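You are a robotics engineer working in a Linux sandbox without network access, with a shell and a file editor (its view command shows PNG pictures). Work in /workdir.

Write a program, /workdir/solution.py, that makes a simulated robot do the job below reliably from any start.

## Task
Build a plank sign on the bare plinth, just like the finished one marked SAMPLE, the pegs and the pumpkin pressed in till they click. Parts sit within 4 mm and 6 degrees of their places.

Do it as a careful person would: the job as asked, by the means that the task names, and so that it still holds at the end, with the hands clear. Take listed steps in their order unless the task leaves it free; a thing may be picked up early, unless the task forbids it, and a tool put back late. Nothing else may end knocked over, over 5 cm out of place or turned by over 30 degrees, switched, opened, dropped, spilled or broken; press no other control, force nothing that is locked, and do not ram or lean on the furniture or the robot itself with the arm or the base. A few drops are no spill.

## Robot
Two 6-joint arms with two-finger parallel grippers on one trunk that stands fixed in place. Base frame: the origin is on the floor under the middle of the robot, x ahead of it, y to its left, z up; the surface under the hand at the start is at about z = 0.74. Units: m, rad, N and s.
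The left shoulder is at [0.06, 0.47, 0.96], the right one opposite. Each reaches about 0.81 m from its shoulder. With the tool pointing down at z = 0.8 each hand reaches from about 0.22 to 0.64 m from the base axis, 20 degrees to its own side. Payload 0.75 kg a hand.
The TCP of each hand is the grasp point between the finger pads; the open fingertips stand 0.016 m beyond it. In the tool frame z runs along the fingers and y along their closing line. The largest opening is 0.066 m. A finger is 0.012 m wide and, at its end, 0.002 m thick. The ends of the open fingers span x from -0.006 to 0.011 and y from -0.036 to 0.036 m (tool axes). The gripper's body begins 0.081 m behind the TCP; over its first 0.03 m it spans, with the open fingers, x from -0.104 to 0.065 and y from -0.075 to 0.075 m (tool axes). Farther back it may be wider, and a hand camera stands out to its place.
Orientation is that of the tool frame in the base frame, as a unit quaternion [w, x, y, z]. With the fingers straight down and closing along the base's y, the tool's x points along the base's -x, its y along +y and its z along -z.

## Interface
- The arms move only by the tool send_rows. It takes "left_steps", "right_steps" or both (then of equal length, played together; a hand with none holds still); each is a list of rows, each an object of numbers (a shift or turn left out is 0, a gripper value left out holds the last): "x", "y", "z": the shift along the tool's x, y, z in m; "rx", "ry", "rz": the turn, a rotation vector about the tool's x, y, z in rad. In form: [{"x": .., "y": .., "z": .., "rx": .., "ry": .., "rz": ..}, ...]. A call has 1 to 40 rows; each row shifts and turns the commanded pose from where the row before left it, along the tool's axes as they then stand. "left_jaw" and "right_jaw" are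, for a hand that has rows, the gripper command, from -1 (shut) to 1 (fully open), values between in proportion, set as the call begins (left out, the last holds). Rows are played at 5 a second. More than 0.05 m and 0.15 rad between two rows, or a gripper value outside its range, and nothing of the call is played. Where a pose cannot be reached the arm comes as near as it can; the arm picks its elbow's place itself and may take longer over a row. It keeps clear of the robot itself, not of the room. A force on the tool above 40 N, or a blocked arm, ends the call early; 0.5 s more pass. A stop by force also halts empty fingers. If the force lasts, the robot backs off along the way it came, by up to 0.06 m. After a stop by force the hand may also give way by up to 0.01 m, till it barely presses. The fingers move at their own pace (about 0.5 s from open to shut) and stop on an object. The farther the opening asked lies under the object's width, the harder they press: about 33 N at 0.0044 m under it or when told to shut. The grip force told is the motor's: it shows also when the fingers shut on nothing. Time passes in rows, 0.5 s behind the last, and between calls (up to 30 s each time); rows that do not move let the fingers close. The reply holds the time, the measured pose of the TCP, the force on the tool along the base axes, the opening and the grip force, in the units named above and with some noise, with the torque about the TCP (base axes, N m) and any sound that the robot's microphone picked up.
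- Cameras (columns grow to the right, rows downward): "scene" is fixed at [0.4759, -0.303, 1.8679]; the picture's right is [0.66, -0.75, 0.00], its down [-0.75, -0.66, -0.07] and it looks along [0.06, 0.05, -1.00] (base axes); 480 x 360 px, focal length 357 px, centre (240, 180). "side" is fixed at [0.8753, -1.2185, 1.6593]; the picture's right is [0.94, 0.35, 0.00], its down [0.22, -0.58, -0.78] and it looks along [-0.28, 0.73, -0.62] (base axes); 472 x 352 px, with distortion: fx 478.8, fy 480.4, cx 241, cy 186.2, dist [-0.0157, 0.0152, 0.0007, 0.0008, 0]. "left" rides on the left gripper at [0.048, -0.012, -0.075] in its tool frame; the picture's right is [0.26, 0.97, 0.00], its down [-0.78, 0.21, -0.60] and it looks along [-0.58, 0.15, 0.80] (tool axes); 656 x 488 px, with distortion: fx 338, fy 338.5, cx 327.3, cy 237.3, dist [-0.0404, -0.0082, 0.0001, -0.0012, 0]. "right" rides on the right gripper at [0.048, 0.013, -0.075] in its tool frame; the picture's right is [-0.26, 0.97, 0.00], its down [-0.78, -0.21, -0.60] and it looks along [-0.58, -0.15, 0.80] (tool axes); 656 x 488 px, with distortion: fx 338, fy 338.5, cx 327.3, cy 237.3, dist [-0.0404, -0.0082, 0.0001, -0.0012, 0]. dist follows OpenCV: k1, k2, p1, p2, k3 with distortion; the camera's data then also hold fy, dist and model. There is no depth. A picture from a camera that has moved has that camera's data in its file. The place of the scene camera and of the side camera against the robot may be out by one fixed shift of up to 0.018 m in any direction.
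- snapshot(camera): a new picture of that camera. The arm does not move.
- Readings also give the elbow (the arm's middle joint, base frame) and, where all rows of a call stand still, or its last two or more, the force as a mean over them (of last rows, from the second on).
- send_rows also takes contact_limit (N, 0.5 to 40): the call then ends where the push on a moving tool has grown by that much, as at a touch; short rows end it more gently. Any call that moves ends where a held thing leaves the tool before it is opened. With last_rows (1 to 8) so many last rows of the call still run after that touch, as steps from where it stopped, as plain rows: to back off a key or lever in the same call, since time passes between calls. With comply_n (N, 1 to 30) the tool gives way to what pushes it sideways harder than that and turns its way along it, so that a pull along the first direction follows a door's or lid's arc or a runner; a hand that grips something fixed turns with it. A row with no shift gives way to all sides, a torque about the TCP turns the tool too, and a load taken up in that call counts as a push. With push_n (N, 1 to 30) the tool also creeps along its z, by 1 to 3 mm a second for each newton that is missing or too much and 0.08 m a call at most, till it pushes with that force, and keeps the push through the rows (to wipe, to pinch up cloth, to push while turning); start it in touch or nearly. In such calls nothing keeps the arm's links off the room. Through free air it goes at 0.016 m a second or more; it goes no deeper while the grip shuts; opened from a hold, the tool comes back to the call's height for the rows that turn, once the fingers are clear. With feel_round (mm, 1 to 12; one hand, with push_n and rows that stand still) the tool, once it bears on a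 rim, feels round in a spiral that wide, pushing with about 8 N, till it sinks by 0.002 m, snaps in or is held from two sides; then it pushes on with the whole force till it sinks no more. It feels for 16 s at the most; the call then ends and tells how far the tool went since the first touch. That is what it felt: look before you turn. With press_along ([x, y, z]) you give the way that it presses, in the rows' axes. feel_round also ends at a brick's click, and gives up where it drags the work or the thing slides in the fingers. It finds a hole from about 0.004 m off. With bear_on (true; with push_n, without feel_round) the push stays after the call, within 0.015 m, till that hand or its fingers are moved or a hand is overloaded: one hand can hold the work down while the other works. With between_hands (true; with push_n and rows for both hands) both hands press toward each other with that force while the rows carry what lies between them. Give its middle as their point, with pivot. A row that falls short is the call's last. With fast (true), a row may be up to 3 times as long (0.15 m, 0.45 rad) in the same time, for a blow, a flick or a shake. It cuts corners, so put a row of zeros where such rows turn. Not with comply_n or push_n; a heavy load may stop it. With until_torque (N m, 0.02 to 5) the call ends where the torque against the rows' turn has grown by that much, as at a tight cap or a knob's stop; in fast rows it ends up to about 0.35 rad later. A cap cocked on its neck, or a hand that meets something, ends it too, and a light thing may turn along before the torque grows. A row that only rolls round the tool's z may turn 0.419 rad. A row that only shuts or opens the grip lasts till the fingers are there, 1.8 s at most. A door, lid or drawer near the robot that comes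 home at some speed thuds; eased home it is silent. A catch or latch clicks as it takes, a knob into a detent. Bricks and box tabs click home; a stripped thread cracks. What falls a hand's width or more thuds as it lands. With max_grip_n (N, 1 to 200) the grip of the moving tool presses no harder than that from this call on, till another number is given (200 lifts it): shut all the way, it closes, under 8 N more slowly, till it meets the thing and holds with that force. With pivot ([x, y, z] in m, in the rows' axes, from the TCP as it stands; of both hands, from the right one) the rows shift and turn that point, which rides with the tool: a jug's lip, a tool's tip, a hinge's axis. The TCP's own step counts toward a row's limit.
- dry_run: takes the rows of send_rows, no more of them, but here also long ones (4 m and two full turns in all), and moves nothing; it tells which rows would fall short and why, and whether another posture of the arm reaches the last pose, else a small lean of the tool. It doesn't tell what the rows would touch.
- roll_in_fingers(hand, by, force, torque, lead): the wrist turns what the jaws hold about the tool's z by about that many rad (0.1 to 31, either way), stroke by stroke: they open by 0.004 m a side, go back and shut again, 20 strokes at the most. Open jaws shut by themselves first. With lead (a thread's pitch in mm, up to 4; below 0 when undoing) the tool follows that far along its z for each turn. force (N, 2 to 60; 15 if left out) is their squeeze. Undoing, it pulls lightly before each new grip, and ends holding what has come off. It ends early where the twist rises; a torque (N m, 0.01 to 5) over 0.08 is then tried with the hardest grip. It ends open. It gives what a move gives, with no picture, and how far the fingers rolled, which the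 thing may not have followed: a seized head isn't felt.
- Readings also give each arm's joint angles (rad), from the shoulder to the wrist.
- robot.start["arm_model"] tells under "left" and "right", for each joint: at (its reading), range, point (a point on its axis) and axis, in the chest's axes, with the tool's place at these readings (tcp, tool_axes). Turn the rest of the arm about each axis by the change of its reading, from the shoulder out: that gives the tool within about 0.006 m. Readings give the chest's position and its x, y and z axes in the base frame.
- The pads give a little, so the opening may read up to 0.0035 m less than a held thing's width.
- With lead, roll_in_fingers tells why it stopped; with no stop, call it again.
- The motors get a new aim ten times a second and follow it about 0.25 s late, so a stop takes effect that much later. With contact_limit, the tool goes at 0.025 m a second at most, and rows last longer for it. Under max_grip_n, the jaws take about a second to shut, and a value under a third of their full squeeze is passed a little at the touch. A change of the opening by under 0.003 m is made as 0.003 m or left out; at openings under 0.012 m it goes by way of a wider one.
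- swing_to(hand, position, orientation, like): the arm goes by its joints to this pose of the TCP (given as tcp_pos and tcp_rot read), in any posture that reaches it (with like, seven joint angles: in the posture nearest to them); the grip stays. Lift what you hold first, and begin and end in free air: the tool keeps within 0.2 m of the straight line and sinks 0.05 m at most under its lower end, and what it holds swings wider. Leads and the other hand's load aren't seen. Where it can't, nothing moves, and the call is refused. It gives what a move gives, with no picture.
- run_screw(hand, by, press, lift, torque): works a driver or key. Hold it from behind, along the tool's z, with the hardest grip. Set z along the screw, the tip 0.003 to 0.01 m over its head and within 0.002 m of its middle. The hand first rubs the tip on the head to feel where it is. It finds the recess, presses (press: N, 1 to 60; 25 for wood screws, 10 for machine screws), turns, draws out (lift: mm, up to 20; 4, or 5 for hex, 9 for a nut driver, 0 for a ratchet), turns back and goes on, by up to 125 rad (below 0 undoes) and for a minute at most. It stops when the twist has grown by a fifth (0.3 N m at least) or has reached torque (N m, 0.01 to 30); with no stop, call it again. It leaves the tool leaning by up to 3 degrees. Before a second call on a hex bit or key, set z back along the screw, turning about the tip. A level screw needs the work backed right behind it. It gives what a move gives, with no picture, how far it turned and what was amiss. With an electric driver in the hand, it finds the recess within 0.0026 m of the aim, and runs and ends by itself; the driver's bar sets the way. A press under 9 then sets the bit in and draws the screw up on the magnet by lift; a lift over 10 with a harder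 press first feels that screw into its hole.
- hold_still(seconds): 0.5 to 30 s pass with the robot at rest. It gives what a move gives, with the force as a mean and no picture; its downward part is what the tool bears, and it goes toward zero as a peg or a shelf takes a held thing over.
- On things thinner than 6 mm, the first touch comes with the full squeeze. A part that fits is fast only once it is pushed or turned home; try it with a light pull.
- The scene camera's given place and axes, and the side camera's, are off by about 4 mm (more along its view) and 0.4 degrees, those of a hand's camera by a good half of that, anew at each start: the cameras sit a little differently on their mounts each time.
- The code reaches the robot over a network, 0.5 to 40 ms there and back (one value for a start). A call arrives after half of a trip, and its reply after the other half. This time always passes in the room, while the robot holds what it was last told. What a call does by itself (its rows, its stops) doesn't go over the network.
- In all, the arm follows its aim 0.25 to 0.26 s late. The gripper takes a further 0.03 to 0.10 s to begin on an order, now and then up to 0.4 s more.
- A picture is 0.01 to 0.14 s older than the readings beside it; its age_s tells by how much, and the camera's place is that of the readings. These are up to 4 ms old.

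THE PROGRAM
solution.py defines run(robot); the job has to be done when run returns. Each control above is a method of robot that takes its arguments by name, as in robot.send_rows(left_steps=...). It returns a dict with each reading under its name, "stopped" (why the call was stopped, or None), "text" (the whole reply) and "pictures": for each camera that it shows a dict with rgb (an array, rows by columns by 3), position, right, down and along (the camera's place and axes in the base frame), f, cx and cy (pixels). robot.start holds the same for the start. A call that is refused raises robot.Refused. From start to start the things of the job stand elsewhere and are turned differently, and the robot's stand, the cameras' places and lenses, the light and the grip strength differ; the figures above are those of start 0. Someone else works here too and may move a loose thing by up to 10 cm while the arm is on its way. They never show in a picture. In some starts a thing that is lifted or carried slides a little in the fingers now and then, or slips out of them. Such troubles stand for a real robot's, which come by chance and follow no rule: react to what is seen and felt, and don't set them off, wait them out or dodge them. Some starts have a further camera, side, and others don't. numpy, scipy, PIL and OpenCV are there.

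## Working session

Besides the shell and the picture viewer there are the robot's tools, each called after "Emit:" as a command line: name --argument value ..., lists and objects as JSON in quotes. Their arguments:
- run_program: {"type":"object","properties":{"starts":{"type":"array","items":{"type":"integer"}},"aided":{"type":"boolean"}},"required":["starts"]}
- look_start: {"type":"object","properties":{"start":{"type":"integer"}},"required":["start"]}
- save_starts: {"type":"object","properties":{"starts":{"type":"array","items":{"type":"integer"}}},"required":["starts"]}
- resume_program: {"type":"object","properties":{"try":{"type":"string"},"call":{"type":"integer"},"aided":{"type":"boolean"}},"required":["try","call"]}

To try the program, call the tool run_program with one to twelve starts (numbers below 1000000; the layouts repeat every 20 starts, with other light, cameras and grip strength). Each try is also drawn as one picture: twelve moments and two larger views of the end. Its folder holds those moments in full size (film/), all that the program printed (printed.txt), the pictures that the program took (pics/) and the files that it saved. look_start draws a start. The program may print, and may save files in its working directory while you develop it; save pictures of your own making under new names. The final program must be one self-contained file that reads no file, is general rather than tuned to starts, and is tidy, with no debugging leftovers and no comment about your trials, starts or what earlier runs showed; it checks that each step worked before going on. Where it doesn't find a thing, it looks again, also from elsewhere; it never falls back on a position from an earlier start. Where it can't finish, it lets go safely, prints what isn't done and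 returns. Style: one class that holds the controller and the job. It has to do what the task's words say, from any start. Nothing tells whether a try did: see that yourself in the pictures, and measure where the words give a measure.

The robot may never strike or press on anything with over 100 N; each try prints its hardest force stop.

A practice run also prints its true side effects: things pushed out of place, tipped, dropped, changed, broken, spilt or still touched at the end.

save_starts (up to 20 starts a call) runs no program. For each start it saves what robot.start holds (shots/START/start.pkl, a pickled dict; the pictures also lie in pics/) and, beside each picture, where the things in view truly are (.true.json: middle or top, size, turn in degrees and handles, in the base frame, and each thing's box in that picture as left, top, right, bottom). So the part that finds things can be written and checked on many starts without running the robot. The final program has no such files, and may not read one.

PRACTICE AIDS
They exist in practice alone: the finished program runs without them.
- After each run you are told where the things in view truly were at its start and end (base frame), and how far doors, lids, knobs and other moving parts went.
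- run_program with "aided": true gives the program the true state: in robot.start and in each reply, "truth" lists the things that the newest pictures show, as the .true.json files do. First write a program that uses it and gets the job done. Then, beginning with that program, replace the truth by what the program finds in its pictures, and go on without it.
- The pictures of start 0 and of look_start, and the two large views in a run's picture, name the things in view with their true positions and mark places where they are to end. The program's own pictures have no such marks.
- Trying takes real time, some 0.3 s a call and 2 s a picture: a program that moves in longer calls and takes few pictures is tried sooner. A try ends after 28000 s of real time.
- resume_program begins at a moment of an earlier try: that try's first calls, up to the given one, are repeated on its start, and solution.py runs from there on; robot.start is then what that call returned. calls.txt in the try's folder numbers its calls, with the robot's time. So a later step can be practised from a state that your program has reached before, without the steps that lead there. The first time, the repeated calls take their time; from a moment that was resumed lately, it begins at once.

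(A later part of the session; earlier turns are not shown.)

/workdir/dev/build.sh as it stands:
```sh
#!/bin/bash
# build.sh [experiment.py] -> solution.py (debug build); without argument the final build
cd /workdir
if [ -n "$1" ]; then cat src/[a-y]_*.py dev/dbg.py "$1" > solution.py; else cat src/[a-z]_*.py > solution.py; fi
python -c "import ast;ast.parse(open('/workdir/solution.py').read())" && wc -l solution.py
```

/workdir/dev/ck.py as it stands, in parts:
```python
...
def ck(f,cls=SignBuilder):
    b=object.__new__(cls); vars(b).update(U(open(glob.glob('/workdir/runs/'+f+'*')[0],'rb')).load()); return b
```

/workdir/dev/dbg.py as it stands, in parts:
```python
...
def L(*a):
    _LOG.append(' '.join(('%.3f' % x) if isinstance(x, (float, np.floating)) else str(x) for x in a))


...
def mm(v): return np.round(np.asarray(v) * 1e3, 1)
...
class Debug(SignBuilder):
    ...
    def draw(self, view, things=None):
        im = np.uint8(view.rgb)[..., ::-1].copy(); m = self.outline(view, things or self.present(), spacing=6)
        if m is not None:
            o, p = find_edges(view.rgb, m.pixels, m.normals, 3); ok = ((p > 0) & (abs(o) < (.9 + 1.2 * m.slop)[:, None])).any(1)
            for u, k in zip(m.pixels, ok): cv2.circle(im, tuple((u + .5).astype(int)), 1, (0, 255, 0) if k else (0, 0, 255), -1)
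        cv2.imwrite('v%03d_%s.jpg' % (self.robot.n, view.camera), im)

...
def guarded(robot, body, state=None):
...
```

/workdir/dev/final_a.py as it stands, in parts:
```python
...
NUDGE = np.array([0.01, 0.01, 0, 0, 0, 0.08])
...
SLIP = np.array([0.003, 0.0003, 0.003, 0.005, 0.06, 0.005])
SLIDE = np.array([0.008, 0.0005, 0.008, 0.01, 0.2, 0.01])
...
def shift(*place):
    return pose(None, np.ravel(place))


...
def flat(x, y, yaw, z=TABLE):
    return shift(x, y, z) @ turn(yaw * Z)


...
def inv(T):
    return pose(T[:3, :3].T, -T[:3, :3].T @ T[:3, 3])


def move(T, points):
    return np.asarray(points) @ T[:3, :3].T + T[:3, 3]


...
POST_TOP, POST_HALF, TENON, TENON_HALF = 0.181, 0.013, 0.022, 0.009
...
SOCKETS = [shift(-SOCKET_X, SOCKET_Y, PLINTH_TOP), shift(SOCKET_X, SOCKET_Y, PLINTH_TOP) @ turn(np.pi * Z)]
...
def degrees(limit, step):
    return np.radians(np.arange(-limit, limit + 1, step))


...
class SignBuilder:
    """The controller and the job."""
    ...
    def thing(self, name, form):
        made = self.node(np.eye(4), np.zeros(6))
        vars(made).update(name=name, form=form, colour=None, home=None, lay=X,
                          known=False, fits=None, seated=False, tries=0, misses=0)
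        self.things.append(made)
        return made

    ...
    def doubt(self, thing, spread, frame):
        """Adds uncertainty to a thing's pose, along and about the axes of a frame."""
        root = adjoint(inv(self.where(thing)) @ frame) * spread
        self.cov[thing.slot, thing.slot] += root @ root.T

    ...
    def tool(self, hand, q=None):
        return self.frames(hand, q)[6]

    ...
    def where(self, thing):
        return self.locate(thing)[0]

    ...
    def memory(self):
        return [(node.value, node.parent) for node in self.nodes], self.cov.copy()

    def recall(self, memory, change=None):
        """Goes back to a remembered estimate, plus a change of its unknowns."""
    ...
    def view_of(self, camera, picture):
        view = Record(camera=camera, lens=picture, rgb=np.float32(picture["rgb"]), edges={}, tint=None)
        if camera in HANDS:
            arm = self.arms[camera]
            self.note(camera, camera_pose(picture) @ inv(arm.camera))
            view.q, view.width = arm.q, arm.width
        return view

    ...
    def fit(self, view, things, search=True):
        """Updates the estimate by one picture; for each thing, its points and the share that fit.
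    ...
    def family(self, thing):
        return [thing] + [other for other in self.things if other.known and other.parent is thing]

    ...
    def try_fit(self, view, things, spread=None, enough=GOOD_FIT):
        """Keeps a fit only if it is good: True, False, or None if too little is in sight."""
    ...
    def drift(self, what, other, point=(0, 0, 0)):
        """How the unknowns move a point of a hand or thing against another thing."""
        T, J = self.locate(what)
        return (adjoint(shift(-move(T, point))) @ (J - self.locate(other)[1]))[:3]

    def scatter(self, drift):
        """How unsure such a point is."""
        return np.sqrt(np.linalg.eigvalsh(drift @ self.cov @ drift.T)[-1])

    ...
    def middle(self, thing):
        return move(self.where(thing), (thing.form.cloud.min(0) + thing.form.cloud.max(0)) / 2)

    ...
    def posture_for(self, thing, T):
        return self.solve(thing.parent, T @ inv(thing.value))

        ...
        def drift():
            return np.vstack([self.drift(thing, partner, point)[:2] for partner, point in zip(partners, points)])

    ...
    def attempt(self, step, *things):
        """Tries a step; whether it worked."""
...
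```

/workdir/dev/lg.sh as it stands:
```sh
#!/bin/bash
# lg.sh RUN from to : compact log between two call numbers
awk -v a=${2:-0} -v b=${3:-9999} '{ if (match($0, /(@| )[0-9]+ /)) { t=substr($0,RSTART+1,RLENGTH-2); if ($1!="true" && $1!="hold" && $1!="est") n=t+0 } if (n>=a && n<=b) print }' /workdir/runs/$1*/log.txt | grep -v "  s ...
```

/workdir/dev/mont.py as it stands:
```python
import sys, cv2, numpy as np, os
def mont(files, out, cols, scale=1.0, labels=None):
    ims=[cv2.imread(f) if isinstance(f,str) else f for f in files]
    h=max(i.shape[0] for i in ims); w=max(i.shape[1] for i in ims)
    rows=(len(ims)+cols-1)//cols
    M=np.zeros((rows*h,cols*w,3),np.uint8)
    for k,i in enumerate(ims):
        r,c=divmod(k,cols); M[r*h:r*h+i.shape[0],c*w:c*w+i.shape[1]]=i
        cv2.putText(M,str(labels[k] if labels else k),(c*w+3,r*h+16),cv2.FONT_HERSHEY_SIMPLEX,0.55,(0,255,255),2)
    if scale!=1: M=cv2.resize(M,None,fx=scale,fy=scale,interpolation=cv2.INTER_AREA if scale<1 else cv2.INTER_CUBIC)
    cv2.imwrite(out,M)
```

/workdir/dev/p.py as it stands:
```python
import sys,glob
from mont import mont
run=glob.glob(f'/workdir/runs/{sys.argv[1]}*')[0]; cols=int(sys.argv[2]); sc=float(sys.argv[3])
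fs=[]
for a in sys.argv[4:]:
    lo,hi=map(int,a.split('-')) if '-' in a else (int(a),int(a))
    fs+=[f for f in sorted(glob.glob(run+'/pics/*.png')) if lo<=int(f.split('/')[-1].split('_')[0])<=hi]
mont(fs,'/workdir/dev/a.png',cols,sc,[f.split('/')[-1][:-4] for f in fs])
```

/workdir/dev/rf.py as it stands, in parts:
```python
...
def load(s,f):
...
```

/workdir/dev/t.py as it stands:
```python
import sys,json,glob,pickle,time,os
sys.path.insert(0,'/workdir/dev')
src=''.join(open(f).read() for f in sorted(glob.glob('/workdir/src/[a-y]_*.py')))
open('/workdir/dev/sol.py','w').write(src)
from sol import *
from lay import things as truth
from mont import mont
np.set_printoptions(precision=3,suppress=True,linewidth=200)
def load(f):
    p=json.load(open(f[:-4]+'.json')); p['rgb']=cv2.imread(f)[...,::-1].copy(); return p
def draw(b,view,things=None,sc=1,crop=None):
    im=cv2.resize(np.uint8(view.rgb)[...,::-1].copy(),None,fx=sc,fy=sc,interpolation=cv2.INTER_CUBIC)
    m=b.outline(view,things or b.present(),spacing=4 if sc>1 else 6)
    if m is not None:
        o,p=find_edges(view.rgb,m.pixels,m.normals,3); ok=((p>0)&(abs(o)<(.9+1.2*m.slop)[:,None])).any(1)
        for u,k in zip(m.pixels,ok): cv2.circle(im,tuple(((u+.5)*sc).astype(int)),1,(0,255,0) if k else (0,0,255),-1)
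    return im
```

View /workdir/dev/a.png

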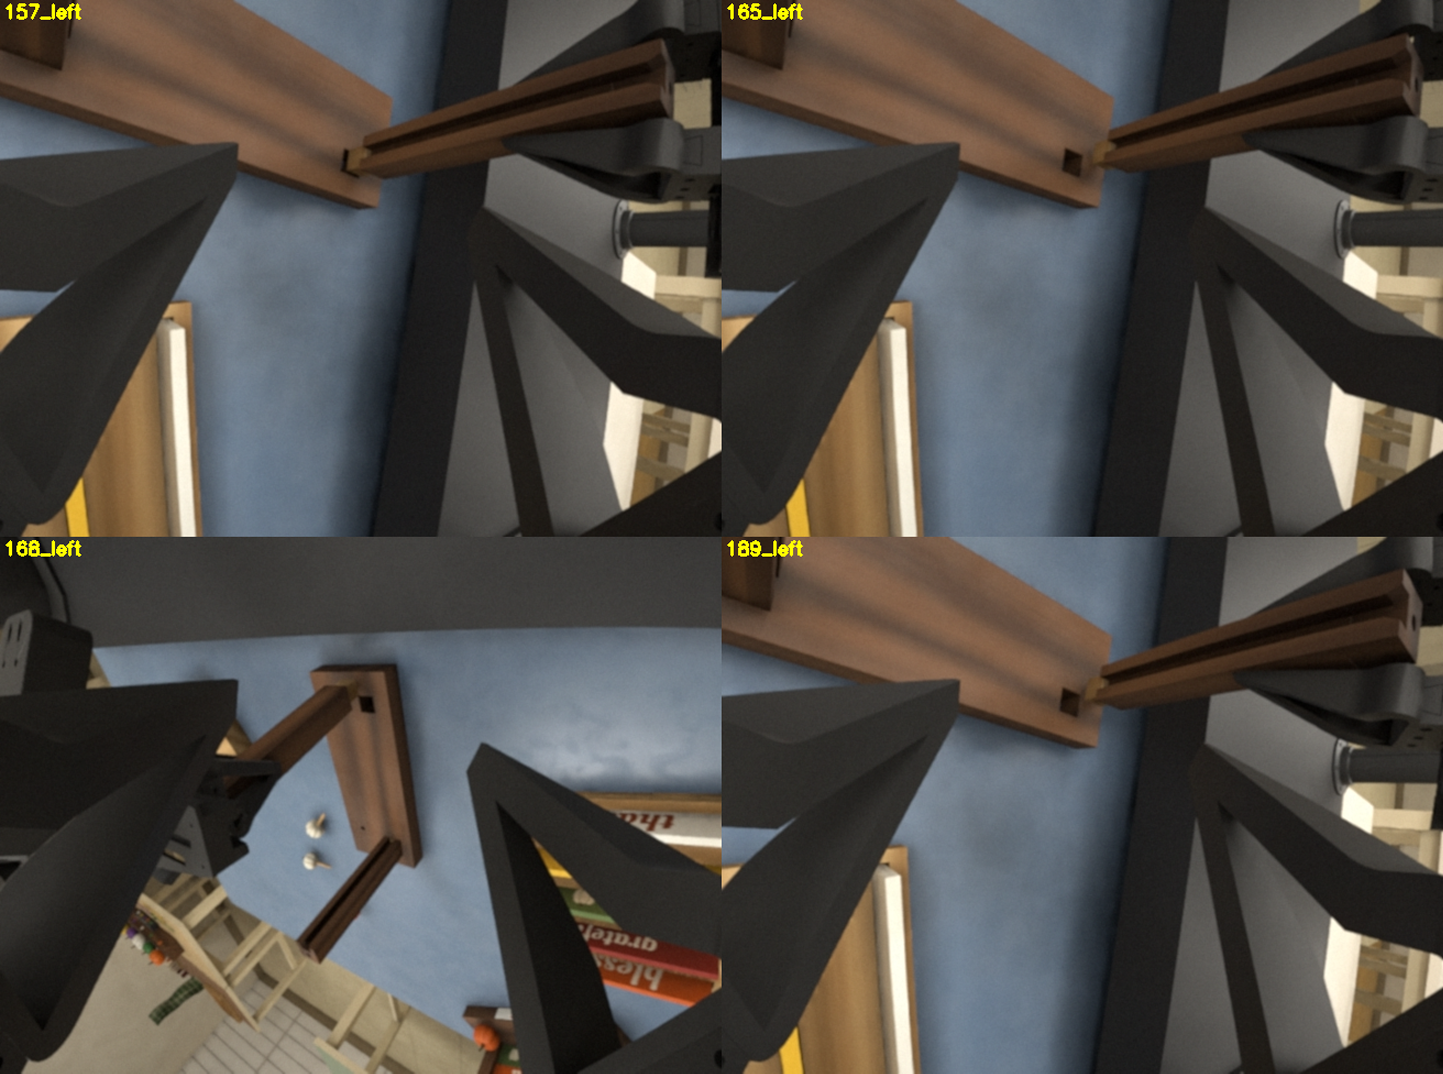

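```bash
cd /workdir/dev; for r in ../runs/055_* ../runs/057_*; do echo -n "$(basename $r): "; grep -A3 "> pick" $r/log.txt | grep hold | grep -E "at \[ *0\.? +0\.? +(166|125|85)" | sed 's/  */ /g' | tr '\n' ';'; echo; done; ls ../runs/056_start208/pics | grep png | sed -n 30,70p | tr '\n' ' '; bash lg.sh 057_start207 108 135 | cut -c1-150
```

```text
055_start181:  hold right cost 1.0 at [ 0. 0. 85.] z [-0.71 0. -0.71] y [ 0. -1. 0.] skew 0; hold right cost 0.9 at [ 0. 0. 125.] z [ 0. 0. -1.] y [ 0. -1. 0.] skew 0;
055_start183:  hold right cost 0.7 at [ 0. 0. 125.] z [ 0. 0. -1.] y [0. 1. 0.] skew 0; hold right cost 0.7 at [ 0. 0. 125.] z [ 0. 0. -1.] y [ 0. -1. 0.] skew 0;
055_start184:  hold right cost 0.7 at [ 0. 0. 85.] z [-0.71 0. -0.71] y [ 0. -1. 0.] skew 0; hold right cost 0.9 at [ 0. 0. 125.] z [ 0. 0. -1.] y [ 0. -1. 0.] skew 0;
055_start186:  hold right cost 0.7 at [ 0. 0. 85.] z [-0.71 0. -0.71] y [ 0. -1. 0.] skew 0; hold right cost 0.8 at [ 0. 0. 125.] z [ 0. 0. -1.] y [ 0. -1. 0.] skew 0;
055_start187:  hold right cost 1.3 at [ 0. 0. 85.] z [-0.87 0. -0.5 ] y [0. 1. 0.] skew 0; hold right cost 0.9 at [ 0. 0. 125.] z [ 0.26 0. -0.97] y [ 0. -1. 0.] skew 0;
055_start190:  hold right cost 1.0 at [ 0. 0. 125.] z [-0.5 0. -0.87] y [ 0. -1. 0.] skew 0; hold right cost 0.6 at [ 0. 0. 125.] z [ 0. 0. -1.] y [0. 1. 0.] skew 0;
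055_start193:  hold right cost 0.8 at [ 0. 0. 125.] z [-0.5 0. -0.87] y [ 0. -1. 0.] skew 0; hold right cost 1.1 at [ 0. 0. 125.] z [ 0. 0.5 -0.87] y [-1. 0. 0.] skew 0;
055_start194:  hold right cost 1.0 at [ 0. 0. 85.] z [-0.71 0. -0.71] y [ 0. -1. 0.] skew 0; hold right cost 1.0 at [ 0. 0. 125.] z [ 0. 0.26 -0.97] y [-1. 0. 0.] skew 0;
055_start196:  hold right cost 0.9 at [ 0. 0. 125.] z [-0.97 0. -0.26] y [0. 1. 0.] skew 0; hold right cost 0.7 at [ 0. 0. 125.] z [ 0. 0. -1.] y [0. 1. 0.] skew 0;
055_start197:  hold right cost 0.9 at [ 0. 0. 85.] z [-0.71 0. -0.71] y [ 0. -1. 0.] skew 0; hold right cost 1.0 at [ 0. 0. 125.] z [ 0. 0. -1.] y [ 0. -1. 0.] skew 0;
055_start198:  hold right cost 0.9 at [ 0. 0. 125.] z [-0.5 0. -0.87] y [ 0. -1. 0.] skew 0; hold right cost 0.8 at [ 0. 0. 85.] z [ 0.71 0. -0.71] y [0. 1. 0.] skew 0;
055_start199:  hold right cost 1.3 at [ 0. 0. 85.] z [-0.87 0. -0.5 ] y [0. 1. 0.] skew 0; hold right cost 0.8 at [ 0. 0. 125.] z [ 0.26 0. -0.97] y [ 0. -1. 0.] skew 0;
057_start207:  hold right cost 1.4 at [ 0. 0. 85.] z [-0.87 0. -0.5 ] y [0. 1. 0.] skew 0; hold right cost 0.9 at [ 0. 0. 125.] z [ 0.26 0. -0.97] y [ 0. -1. 0.] skew 0;
057_start208:  hold right cost 0.8 at [ 0. 0. 85.] z [-0.71 0. -0.71] y [ 0. -1. 0.] skew 0; hold right cost 0.9 at [ 0. 0. 125.] z [ 0. 0. -1.] y [ 0. -1. 0.] skew 0;
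118_right.png 129_left.png 132_left.png 136_left.png 148_right.png 160_left.png 166_left.png 171_left.png 174_right.png 185_left.png 190_left.png 193_left.png 196_left.png 199_left.png 201_left.png 204_left.png 206_left.png 209_left.png 214_left.png 218_left.png 220_left.png 221_left.png 223_left.png 225_left.png 228_scene.png 230_left.png 232_left.png 234_left.png 236_left.png 240_left.png 242_left.png 245_right.png 247_right.png 249_right.png 252_right.png 253_right.png 255_right.png 257_right.png 259_right.png 261_right.png 263_right.png  settle 108 tries 1 left 0.8
 settle 109 tries 1 left 1.3
 shut 110 w 25.4 grip 33.100
 guide 113 f 0 miss [-1.1 -2.2 -1.4] rot [-0.3 0.3 0 ] w 25.4
 watch 115 in hand [0.5 -0.1 0.6] mm [-0.1 -0.2 0.4] deg scatter [0.4]
 settle 116 tries 1 left 0.4
 guide 117 f 0 miss [-0.7 -1.3 0.9] rot [-0.2 0.2 0 ] w 25.4
 guide 118 f 3.500 miss [0.1 -1.3 -1.3] rot [-0.3 0 -0.1] w 25.4
 guide 120 f 0 miss [-0.1 -1.3 0.4] rot [-0.2 0.2 0 ] w 25.4
 guide 121 f 3.500 miss [-0.9 -1.1 -3 ] rot [-0.3 0.2 -0.1] w 25.4
 guide 122 f 3.500 miss [-1.8 -0.9 -3.6] rot [-0.3 0.3 -0.1] w 25.4
 guide 124 f 2 miss [0.2 0.1 1.4] rot [0.1 0 0 ] w 25.4
 guide 125 f 0 miss [0.7 0.2 1.5] rot [0.2 0 0 ] w 25.4
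> release post plinth @125 t=392
 est post True [-0.1 -0.3 0.8] mm [0.1 -0.2 -0.2] deg
 true grooved post [-99 22 106] -1 0
> mount pumpkin @128 t=396
> park pumpkin @128 t=396
> pick @128 t=396
 hold right cost 8.3 at [9.7 8 3.2] z [-0.66 0.74 0.14] y [-0.09 -0.27 0.96] skew 0
 settle 134 tries 1 left 1.6
```

```bash
cd /workdir/dev; python p.py 056_start208 4 0.55 185-228
```

```text
(no output)
```

View /workdir/dev/a.png

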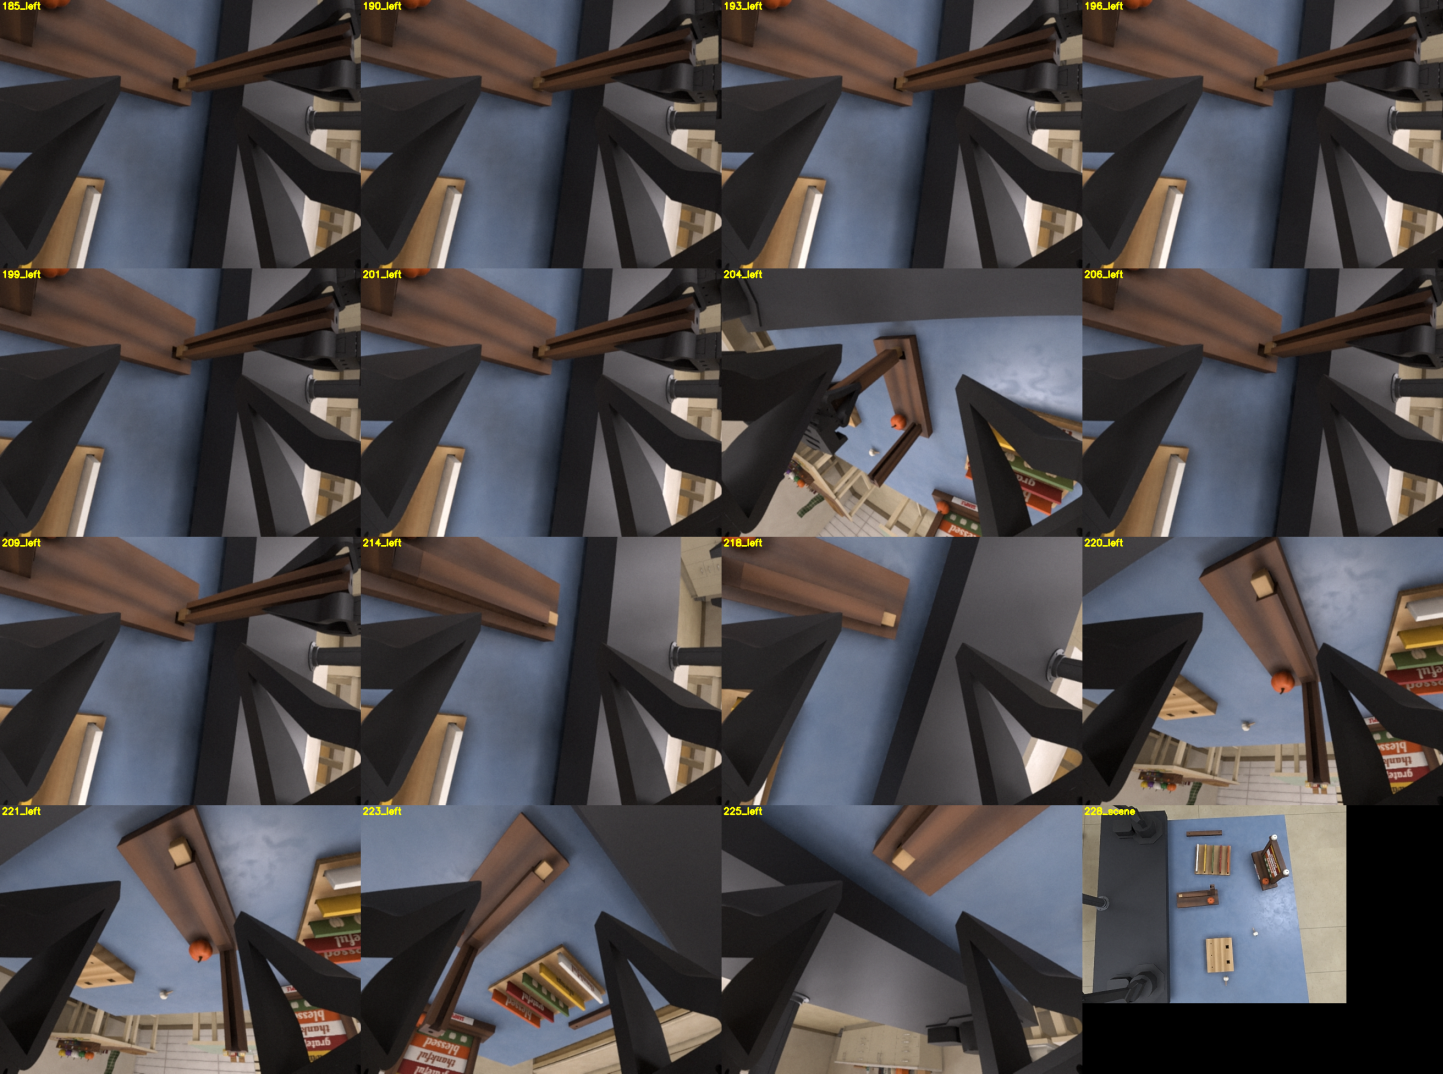

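```bash
cd /workdir/dev; grep -n "find its hole" ../runs/054_start160/log.txt | head -3; n=$(grep "find its hole" ../runs/054_start160/log.txt | head -1 | awk '{print $2}'); bash lg.sh 054_start160 $((n-52)) $((n+14)) | grep -v "f 0 miss" | cut -c1-150; cat z2.py
```

```text
234:!! 259 the post doesn't find its hole @ mount>mount>seat_post>tap_in
 settle 208 tries 1 left 1.8
 settle 209 tries 1 left 1.7
 shut 210 w 25.2 grip 32.600
 watch 216 in hand [-3.1 -1.2 2.1] mm [-0.6 1.5 -0.1] deg scatter [0.5]
 settle 217 tries 1 left 1.4
 guide 219 f 3.500 miss [1.6 -1.5 1.7] rot [-0.3 -0.2 -0.1] w 25.2
 guide 222 f 3.500 miss [1.1 -0.6 0.3] rot [0.2 -0.2 -0.3] w 25.2
 guide 225 f 3.500 miss [1.1 -1.7 2 ] rot [-0 -0.2 -0.2] w 25.2
 guide 228 f 3.500 miss [1.4 -2.2 2.3] rot [-0.2 -0.2 -0.3] w 25.2
 guide 231 f 3.500 miss [0.8 -1.3 1.7] rot [-0.1 -0.2 -0.4] w 25.2
 guide 234 f 3.500 miss [-0.1 -1.9 2.3] rot [-0.3 -0.1 -0.1] w 25.2
 guide 237 f 3.500 miss [0.8 -3 2.2] rot [-0.3 -0.1 -0.1] w 25.2
 guide 240 f 3.500 miss [1.5 -2.2 2.3] rot [-0.3 -0.2 -0.1] w 25.2
 guide 243 f 3.500 miss [1.5 -2.8 2.7] rot [-0.2 -0.2 -0.3] w 25.2
 guide 246 f 3.500 miss [2.5 -1.9 2.8] rot [-0.2 -0.1 -0.3] w 25.2
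 guide 249 f 3.500 miss [2.6 -2.1 3.2] rot [-0.3 -0.3 -0.2] w 25.2
 guide 252 f 3.500 miss [2.6 -1.2 2.5] rot [-0.1 -0.4 -0.3] w 25.2
 guide 255 f 3.500 miss [1.9 -1.1 3.2] rot [-0.1 -0.2 -0.2] w 25.2
 guide 258 f 3.500 miss [1 -1.9 3.7] rot [-0.2 -0.2 -0.4] w 25.2
!! 259 the post doesn't find its hole @ mount>mount>seat_post>tap_in
> recover left @259 t=652
> recover right @259 t=652
> mount post @260 t=655
 watch 264 in hand [3.3 1.8 -2.7] mm [0.5 -3 0.1] deg scatter [0.4]
 settle 266 tries 2 left 1.2
 guide 268 f 3.500 miss [-0.2 1.2 -5 ] rot [0.3 -0 -0.1] w 25.2
 guide 270 f 2 miss [1.6 -0.9 1.7] rot [-0.1 -0.2 -0.5] w 25.2
> release post plinth @271 t=678
import sys,glob,cv2,numpy as np
run=glob.glob(f'/workdir/runs/{sys.argv[1]}*')[0]; x0,y0,x1,y1=map(int,sys.argv[2].split(',')); sc=float(sys.argv[3]); cols=int(sys.argv[4])
ims=[]
for a in sys.argv[5:]:
    f=sorted(glob.glob(run+'/v%03d*.jpg'%int(a)))[0]
    im=cv2.resize(cv2.imread(f)[y0:y1,x0:x1],None,fx=sc,fy=sc,interpolation=cv2.INTER_CUBIC); cv2.putText(im,a,(4,16),0,.6,(0,255,255),2); ims.append(im)
while len(ims)%cols: ims.append(0*ims[0])
cv2.imwrite('/workdir/dev/a.png',np.vstack([np.hstack(ims[i:i+cols]) for i in range(0,len(ims),cols)]))
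```

```bash
cd /workdir; ls runs/057_start208/ | grep ck_; cat dev/x7.py | head -30; cat > dev/x10.py <<'EOF'

KEEP = True
class Off(Debug):
    def tap(self, thing, top, point, tight):
        super().tap(thing, shift(0, 0.005, 0) @ top, point, tight)
    def compare(self, thing):
        T = self.robot.truth; T = T.get('things', []) if isinstance(T, dict) else T
        P = [t for t in T if 'bare' in t['name']][0]; P = flat(*P['centre'][:2], np.radians(P['yaw']))
        t = min((t for t in T if 'post' in t['name']), key=lambda t: np.linalg.norm(self.middle(thing) - t['centre']))
        E = inv(self.where(self.plinth))
        L('  cmp', self.robot.n, 'true', mm(move(inv(P), t['centre'])), t['tilt'], 'est', mm(move(E, self.middle(thing))), np.round(np.degrees((E @ self.where(thing))[:2, 2]), 1), thing.fits)
    def study(self, view):
        super().study(view)
        if self.arms['right'].held: self.compare(self.arms['right'].held)
        return view
def run(robot):
    global Debug
    Debug = Off
    guarded(robot, lambda b: b.attempt(b.mount, [p for p in b.posts if not p.seated][0]), CK)
EOF
```

```text
ck_047_draw_near.pkl
ck_063_drag.pkl
ck_080_drag.pkl
ck_095_mount_pumpkin.pkl
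ck_123_mount_post.pkl
ck_152_mount_post.pkl
ck_178_end.pkl

FILM = False
def body(b):
    b.persist(b.mount, b.rail)
def run(robot):
    guarded(robot, body, '/workdir/runs/052_start151/ck_350_mount_rail.pkl')
```

```bash
cd /workdir; sed -i "s#, CK)#, '/workdir/runs/057_start208/ck_152_mount_post.pkl')#" dev/x10.py; bash dev/build.sh dev/x10.py
```

```text
2626 solution.py
```

Emit:
resume_program --try "057_start208" --call 152 --aided true

```text
start 208: the program ran to its end; ended at 510 s after 28 calls; force stops 0; side effects: none; picture: runs/058_start208/film.png
truly, at the start (base frame, m): bare sign plinth middle [0.581, -0.012, 0.753], turned -67.0 degrees; grooved post middle [0.535, -0.305, 0.856], turned 180.0 degrees; grooved post middle [0.535, -0.395, 0.856], turned -90.0 degrees; green plank middle [0.477, 0.277, 0.764], turned -96.0 degrees; orange plank middle [0.581, 0.267, 0.764], turned -96.0 degrees; white plank middle [0.374, 0.287, 0.764], turned -96.0 degrees; red plank middle [0.529, 0.272, 0.764], turned -96.0 degrees; yellow plank middle [0.425, 0.282, 0.764], turned -96.0 degrees; sign cap rail middle [0.31, -0.058, 0.748], turned 72.0 degrees; cream pumpkin peg middle [0.717, -0.224, 0.754], turned 39.0 degrees; cream pumpkin peg middle [0.514, -0.508, 0.754], turned -39.0 degrees; orange wooden pumpkin middle [0.321, -0.212, 0.762], turned 179.0 degrees; plank rack middle [0.477, 0.277, 0.746], turned -96.0 degrees; post and peg rack middle [0.485, -0.35, 0.758], turned -90.0 degrees; finished sample sign middle [0.82, 0.186, 0.867], turned -78.0 degrees
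truly, at the end (base frame, m): bare sign plinth middle [0.355, 0.009, 0.753], turned 1.0 degrees; grooved post middle [0.254, 0.028, 0.846], turned 1.0 degrees; grooved post middle [0.454, 0.034, 0.846], turned -179.0 degrees; green plank middle [0.477, 0.277, 0.764], turned -96.0 degrees; orange plank middle [0.581, 0.267, 0.764], turned -96.0 degrees; white plank middle [0.374, 0.287, 0.764], turned -96.0 degrees; red plank middle [0.529, 0.272, 0.764], turned -96.0 degrees; yellow plank middle [0.425, 0.282, 0.764], turned -96.0 degrees; sign cap rail middle [0.427, 0.48, 0.748], turned 0.0 degrees; cream pumpkin peg middle [0.717, -0.224, 0.754], turned 39.0 degrees; cream pumpkin peg middle [0.514, -0.508, 0.754], turned -39.0 degrees; orange wooden pumpkin middle [0.44, -0.015, 0.777], turned -127.0 degrees; plank rack middle [0.477, 0.277, 0.746], turned -96.0 degrees
[]
calls 180 sim 510 real 100 cpu 8
```

```bash
cd /workdir; bash dev/lg.sh 058 | grep -v "f 0 miss" | cut -c1-150
```

```text
> mount post @152 t=0
> pick @152 t=0
 hold right cost 0.9 at [0 0 125] z [0 0 -1] y [0 -1 0] skew 0
 settle 159 tries 2 left 1.5
 settle 160 tries 1 left 1.4
 shut 161 w 25.4 grip 27.100
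 cmp 166 true [-101.7 20.8 142 ] 0 est [-100.3 22 143.8] [-0.4 -0 ] True
 watch 166 in hand [1.1 0.3 0.3] mm [0 -0.3 0.2] deg scatter [0.4]
 settle 168 tries 2 left 1.6
 guide 170 f 3.500 miss [1.4 0.5 2 ] rot [0.4 -0.3 -0.1] w 25.4
 cmp 171 true [-100.6 25.8 128 ] 0 est [-98.3 27.2 130.2] [-0.2 -0.3] True
 guide 173 f 3.500 miss [2 -1.7 -2.9] rot [-0.2 -0.2 -0 ] w 25.4
 guide 174 f 3.500 miss [-1.1 -1.3 -3.7] rot [-0.3 0.1 0 ] w 25.4
 cmp 175 true [-101.6 21.8 116 ] 1 est [-99 23 118.9] [-0.4 0.5] True
 guide 176 f 2 miss [0.8 0.8 2.5] rot [0.1 -0.2 -0 ] w 25.4
> release post plinth @177 t=506
 est post True [0.1 -0 1.1] mm [0.1 -0.2 -0 ] deg
 true grooved post [-101 21 106] 0 0
```

```bash
cd /workdir/dev; cat ck.py; ls ../runs/058_start208 | head -40 | tr '\n' ' '; cat > t20.py <<'EOF'
from ck import *
import pickle
for n in (166,171,175):
    b=ck('058_start208/ck_%03d_pre'%n); cam,lens=pickle.load(open('/workdir/runs/058_start208/pic_%03d.pkl'%n,'rb'))
    view=b.view_of(cam,lens); post=b.arms['right'].held
    def show(k):
        E=inv(b.where(b.plinth))@b.where(post)
        print(n,k,mm(move(E,-TENON*Z)),np.round(np.degrees(E[:2,2]),1),post.fits,'scatter',mm(b.scatter(b.drift(post,b.plinth,-TENON*Z)[:2])))
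    show(-1)
    for k in range(12):
        SignBuilder.study(b,view)
        if k%2==0: show(k)
        b.doubt(post,SLIP/5,b.tool('right')); b.doubt(b.plinth,NUDGE/20,b.where(b.plinth))
EOF
python t20.py
```

```text
from t import *
import sol
FORMS={k:v for k,v in vars(sol).items() if isinstance(v,Record) and hasattr(v,'cloud')}
class U(pickle.Unpickler):
    def persistent_load(s,k): return FORMS[k]
def ck(f,cls=SignBuilder):
    b=object.__new__(cls); vars(b).update(U(open(glob.glob('/workdir/runs/'+f+'*')[0],'rb')).load()); return b
calls.txt ck_152_mount_post.pkl ck_155_pre.pkl ck_166_pre.pkl ck_171_pre.pkl ck_175_pre.pkl ck_180_end.pkl ck_180_pre.pkl film film.png log.txt pic_155.pkl pic_166.pkl pic_171.pkl pic_175.pkl pic_180.pkl pics printed.txt solution.py v155_right.jpg v166_left.jpg v171_left.jpg v175_left.jpg v180_left.jpg Traceback (most recent call last):
  File "/workdir/dev/t20.py", line 9, in <module>
    show(-1)
    ~~~~^^^^
  File "/workdir/dev/t20.py", line 8, in show
    print(n,k,mm(move(E,-TENON*Z)),np.round(np.degrees(E[:2,2]),1),post.fits,'scatter',mm(b.scatter(b.drift(post,b.plinth,-TENON*Z)[:2])))
              ^^
NameError: name 'mm' is not defined
```

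```bash
cd /workdir/dev; cat t.py; echo 'def mm(v): return np.round(np.asarray(v) * 1e3, 1)' >> ck.py; python t20.py
```

```text
import sys,json,glob,pickle,time,os
sys.path.insert(0,'/workdir/dev')
src=''.join(open(f).read() for f in sorted(glob.glob('/workdir/src/[a-y]_*.py')))
open('/workdir/dev/sol.py','w').write(src)
from sol import *
from lay import things as truth
from mont import mont
np.set_printoptions(precision=3,suppress=True,linewidth=200)
def load(f):
    p=json.load(open(f[:-4]+'.json')); p['rgb']=cv2.imread(f)[...,::-1].copy(); return p
def draw(b,view,things=None,sc=1,crop=None):
    im=cv2.resize(np.uint8(view.rgb)[...,::-1].copy(),None,fx=sc,fy=sc,interpolation=cv2.INTER_CUBIC)
    m=b.outline(view,things or b.present(),spacing=4 if sc>1 else 6)
    if m is not None:
        o,p=find_edges(view.rgb,m.pixels,m.normals,3); ok=((p>0)&(abs(o)<(.9+1.2*m.slop)[:,None])).any(1)
        for u,k in zip(m.pixels,ok): cv2.circle(im,tuple(((u+.5)*sc).astype(int)),1,(0,255,0) if k else (0,0,255),-1)
    return im
166 -1 [-100.9   21.2   42. ] [-0.1  0. ] True scatter 13.1
166 0 [-99.7  22.1  42.3] [-0.4 -0. ] True scatter 0.4
166 2 [-99.3  22.2  42.7] [-0.1  0.1] True scatter 0.3
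166 4 [-99.3  22.3  42.8] [0.1 0.2] True scatter 0.3
166 6 [-99.1  22.3  42.9] [0.1 0.2] True scatter 0.3
166 8 [-98.7  22.5  43.2] [0.1 0.2] True scatter 0.3
166 10 [-98.6  22.6  43.3] [0.1 0.2] True scatter 0.3
171 -1 [-98.5  27.5  28. ] [-0.3 -0.4] True scatter 2.0
171 0 [-97.9  27.8  28.7] [-0.2 -0.3] True scatter 0.4
171 2 [-97.3  28.2  29.7] [ 0.  -0.3] True scatter 0.4
171 4 [-96.5  28.5  29.9] [-0.1 -0.3] True scatter 0.4
171 6 [-96.2  28.7  30. ] [-0.4 -0.4] True scatter 0.4
171 8 [-96.1  28.7  30.2] [-0.3 -0.4] True scatter 0.4
171 10 [-95.3  29.   30. ] [-0.7 -0.5] True scatter 0.3
175 -1 [-99.7  21.6  17.4] [-0.1  0.6] True scatter 2.0
175 0 [-98.3  22.1  17.4] [-0.4  0.5] True scatter 0.5
175 2 [-97.4  22.6  18.1] [-0.7  0.4] True scatter 0.4
175 4 [-97.3  22.8  18.3] [-0.7  0.3] True scatter 0.4
175 6 [-97.2  23.   18.3] [-0.7  0.2] True scatter 0.4
175 8 [-97.1  23.1  18.4] [-0.8  0.2] True scatter 0.4
175 10 [-97.1  23.1  18.4] [-0.8  0.2] True scatter 0.4
```

```bash
cd /workdir/dev; cat > t21.py <<'EOF'
from ck import *
import pickle
run,nums=sys.argv[1],list(map(int,sys.argv[2:]))
ims=[]
for n in nums:
    b=ck('058_start208/ck_171_pre'); post=b.arms['right'].held
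    view=b.view_of('left',load('/workdir/runs/%s/pics/%03d_left.png'%(run,n)))
    b.try_fit(view,b.family(b.plinth),NUDGE)
    G=b.where(b.plinth)@shift(0,0,TENON+(0.012 if n==nums[0] else 0))@SOCKETS[0]
    b.arms['right'].q=b.posture_for(post,G)
    m=b.memory()
    for spread in (SLIP/5,SLIP,SLIDE):
        b.recall(m); b.doubt(post,spread,b.tool('right'))
        c,s=b.fit(view,[post])
        E=inv(b.where(b.plinth))@b.where(post)
        print(n,c,s,mm(move(E,-TENON*Z)),np.round(np.degrees(E[:2,2]),1),'scatter',mm(b.scatter(b.drift(post,b.plinth,-TENON*Z)[:2])))
        if spread is not SLIDE: ims.append(draw(b,view,[post,b.plinth],2)[40:400,560:1312])
mont(ims,'a.png',2,0.95)
EOF
python t21.py 056_start208 185 190 193 196
```

```text
185 [261] [0.935] [-101.8   22.5   38.1] [ 0.4 -0.1] scatter 0.3
185 [259] [0.946] [-100.5   23.1   39.5] [ 0.2 -0.3] scatter 0.4
185 [263] [0.928] [-100.5   23.1   39.4] [ 0.1 -0.3] scatter 0.4
190 [249] [0.908] [-97.7  22.8  26.5] [-0.5 -0.2] scatter 0.4
190 [247] [0.931] [-97.7  22.9  26.5] [-0.6 -0.3] scatter 0.4
190 [248] [0.911] [-97.4  23.1  26.6] [-0.6 -0.3] scatter 0.4
193 [246] [0.911] [-98.5  23.2  27.5] [ 0.1 -0.1] scatter 0.4
193 [246] [0.927] [-101.3   22.1   29.3] [0.7 0.1] scatter 0.4
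193 [247] [0.931] [-101.2   22.1   29.4] [0.8 0.2] scatter 0.4
196 [254] [0.783] [-98.2  20.8  26.6] [-0.4  0.2] scatter 0.4
196 [248] [0.75] [-96.5  21.3  29.3] [-1.   0.1] scatter 0.5
196 [252] [0.732] [-95.8  21.7  30.1] [-1.2  0. ] scatter 0.5
```

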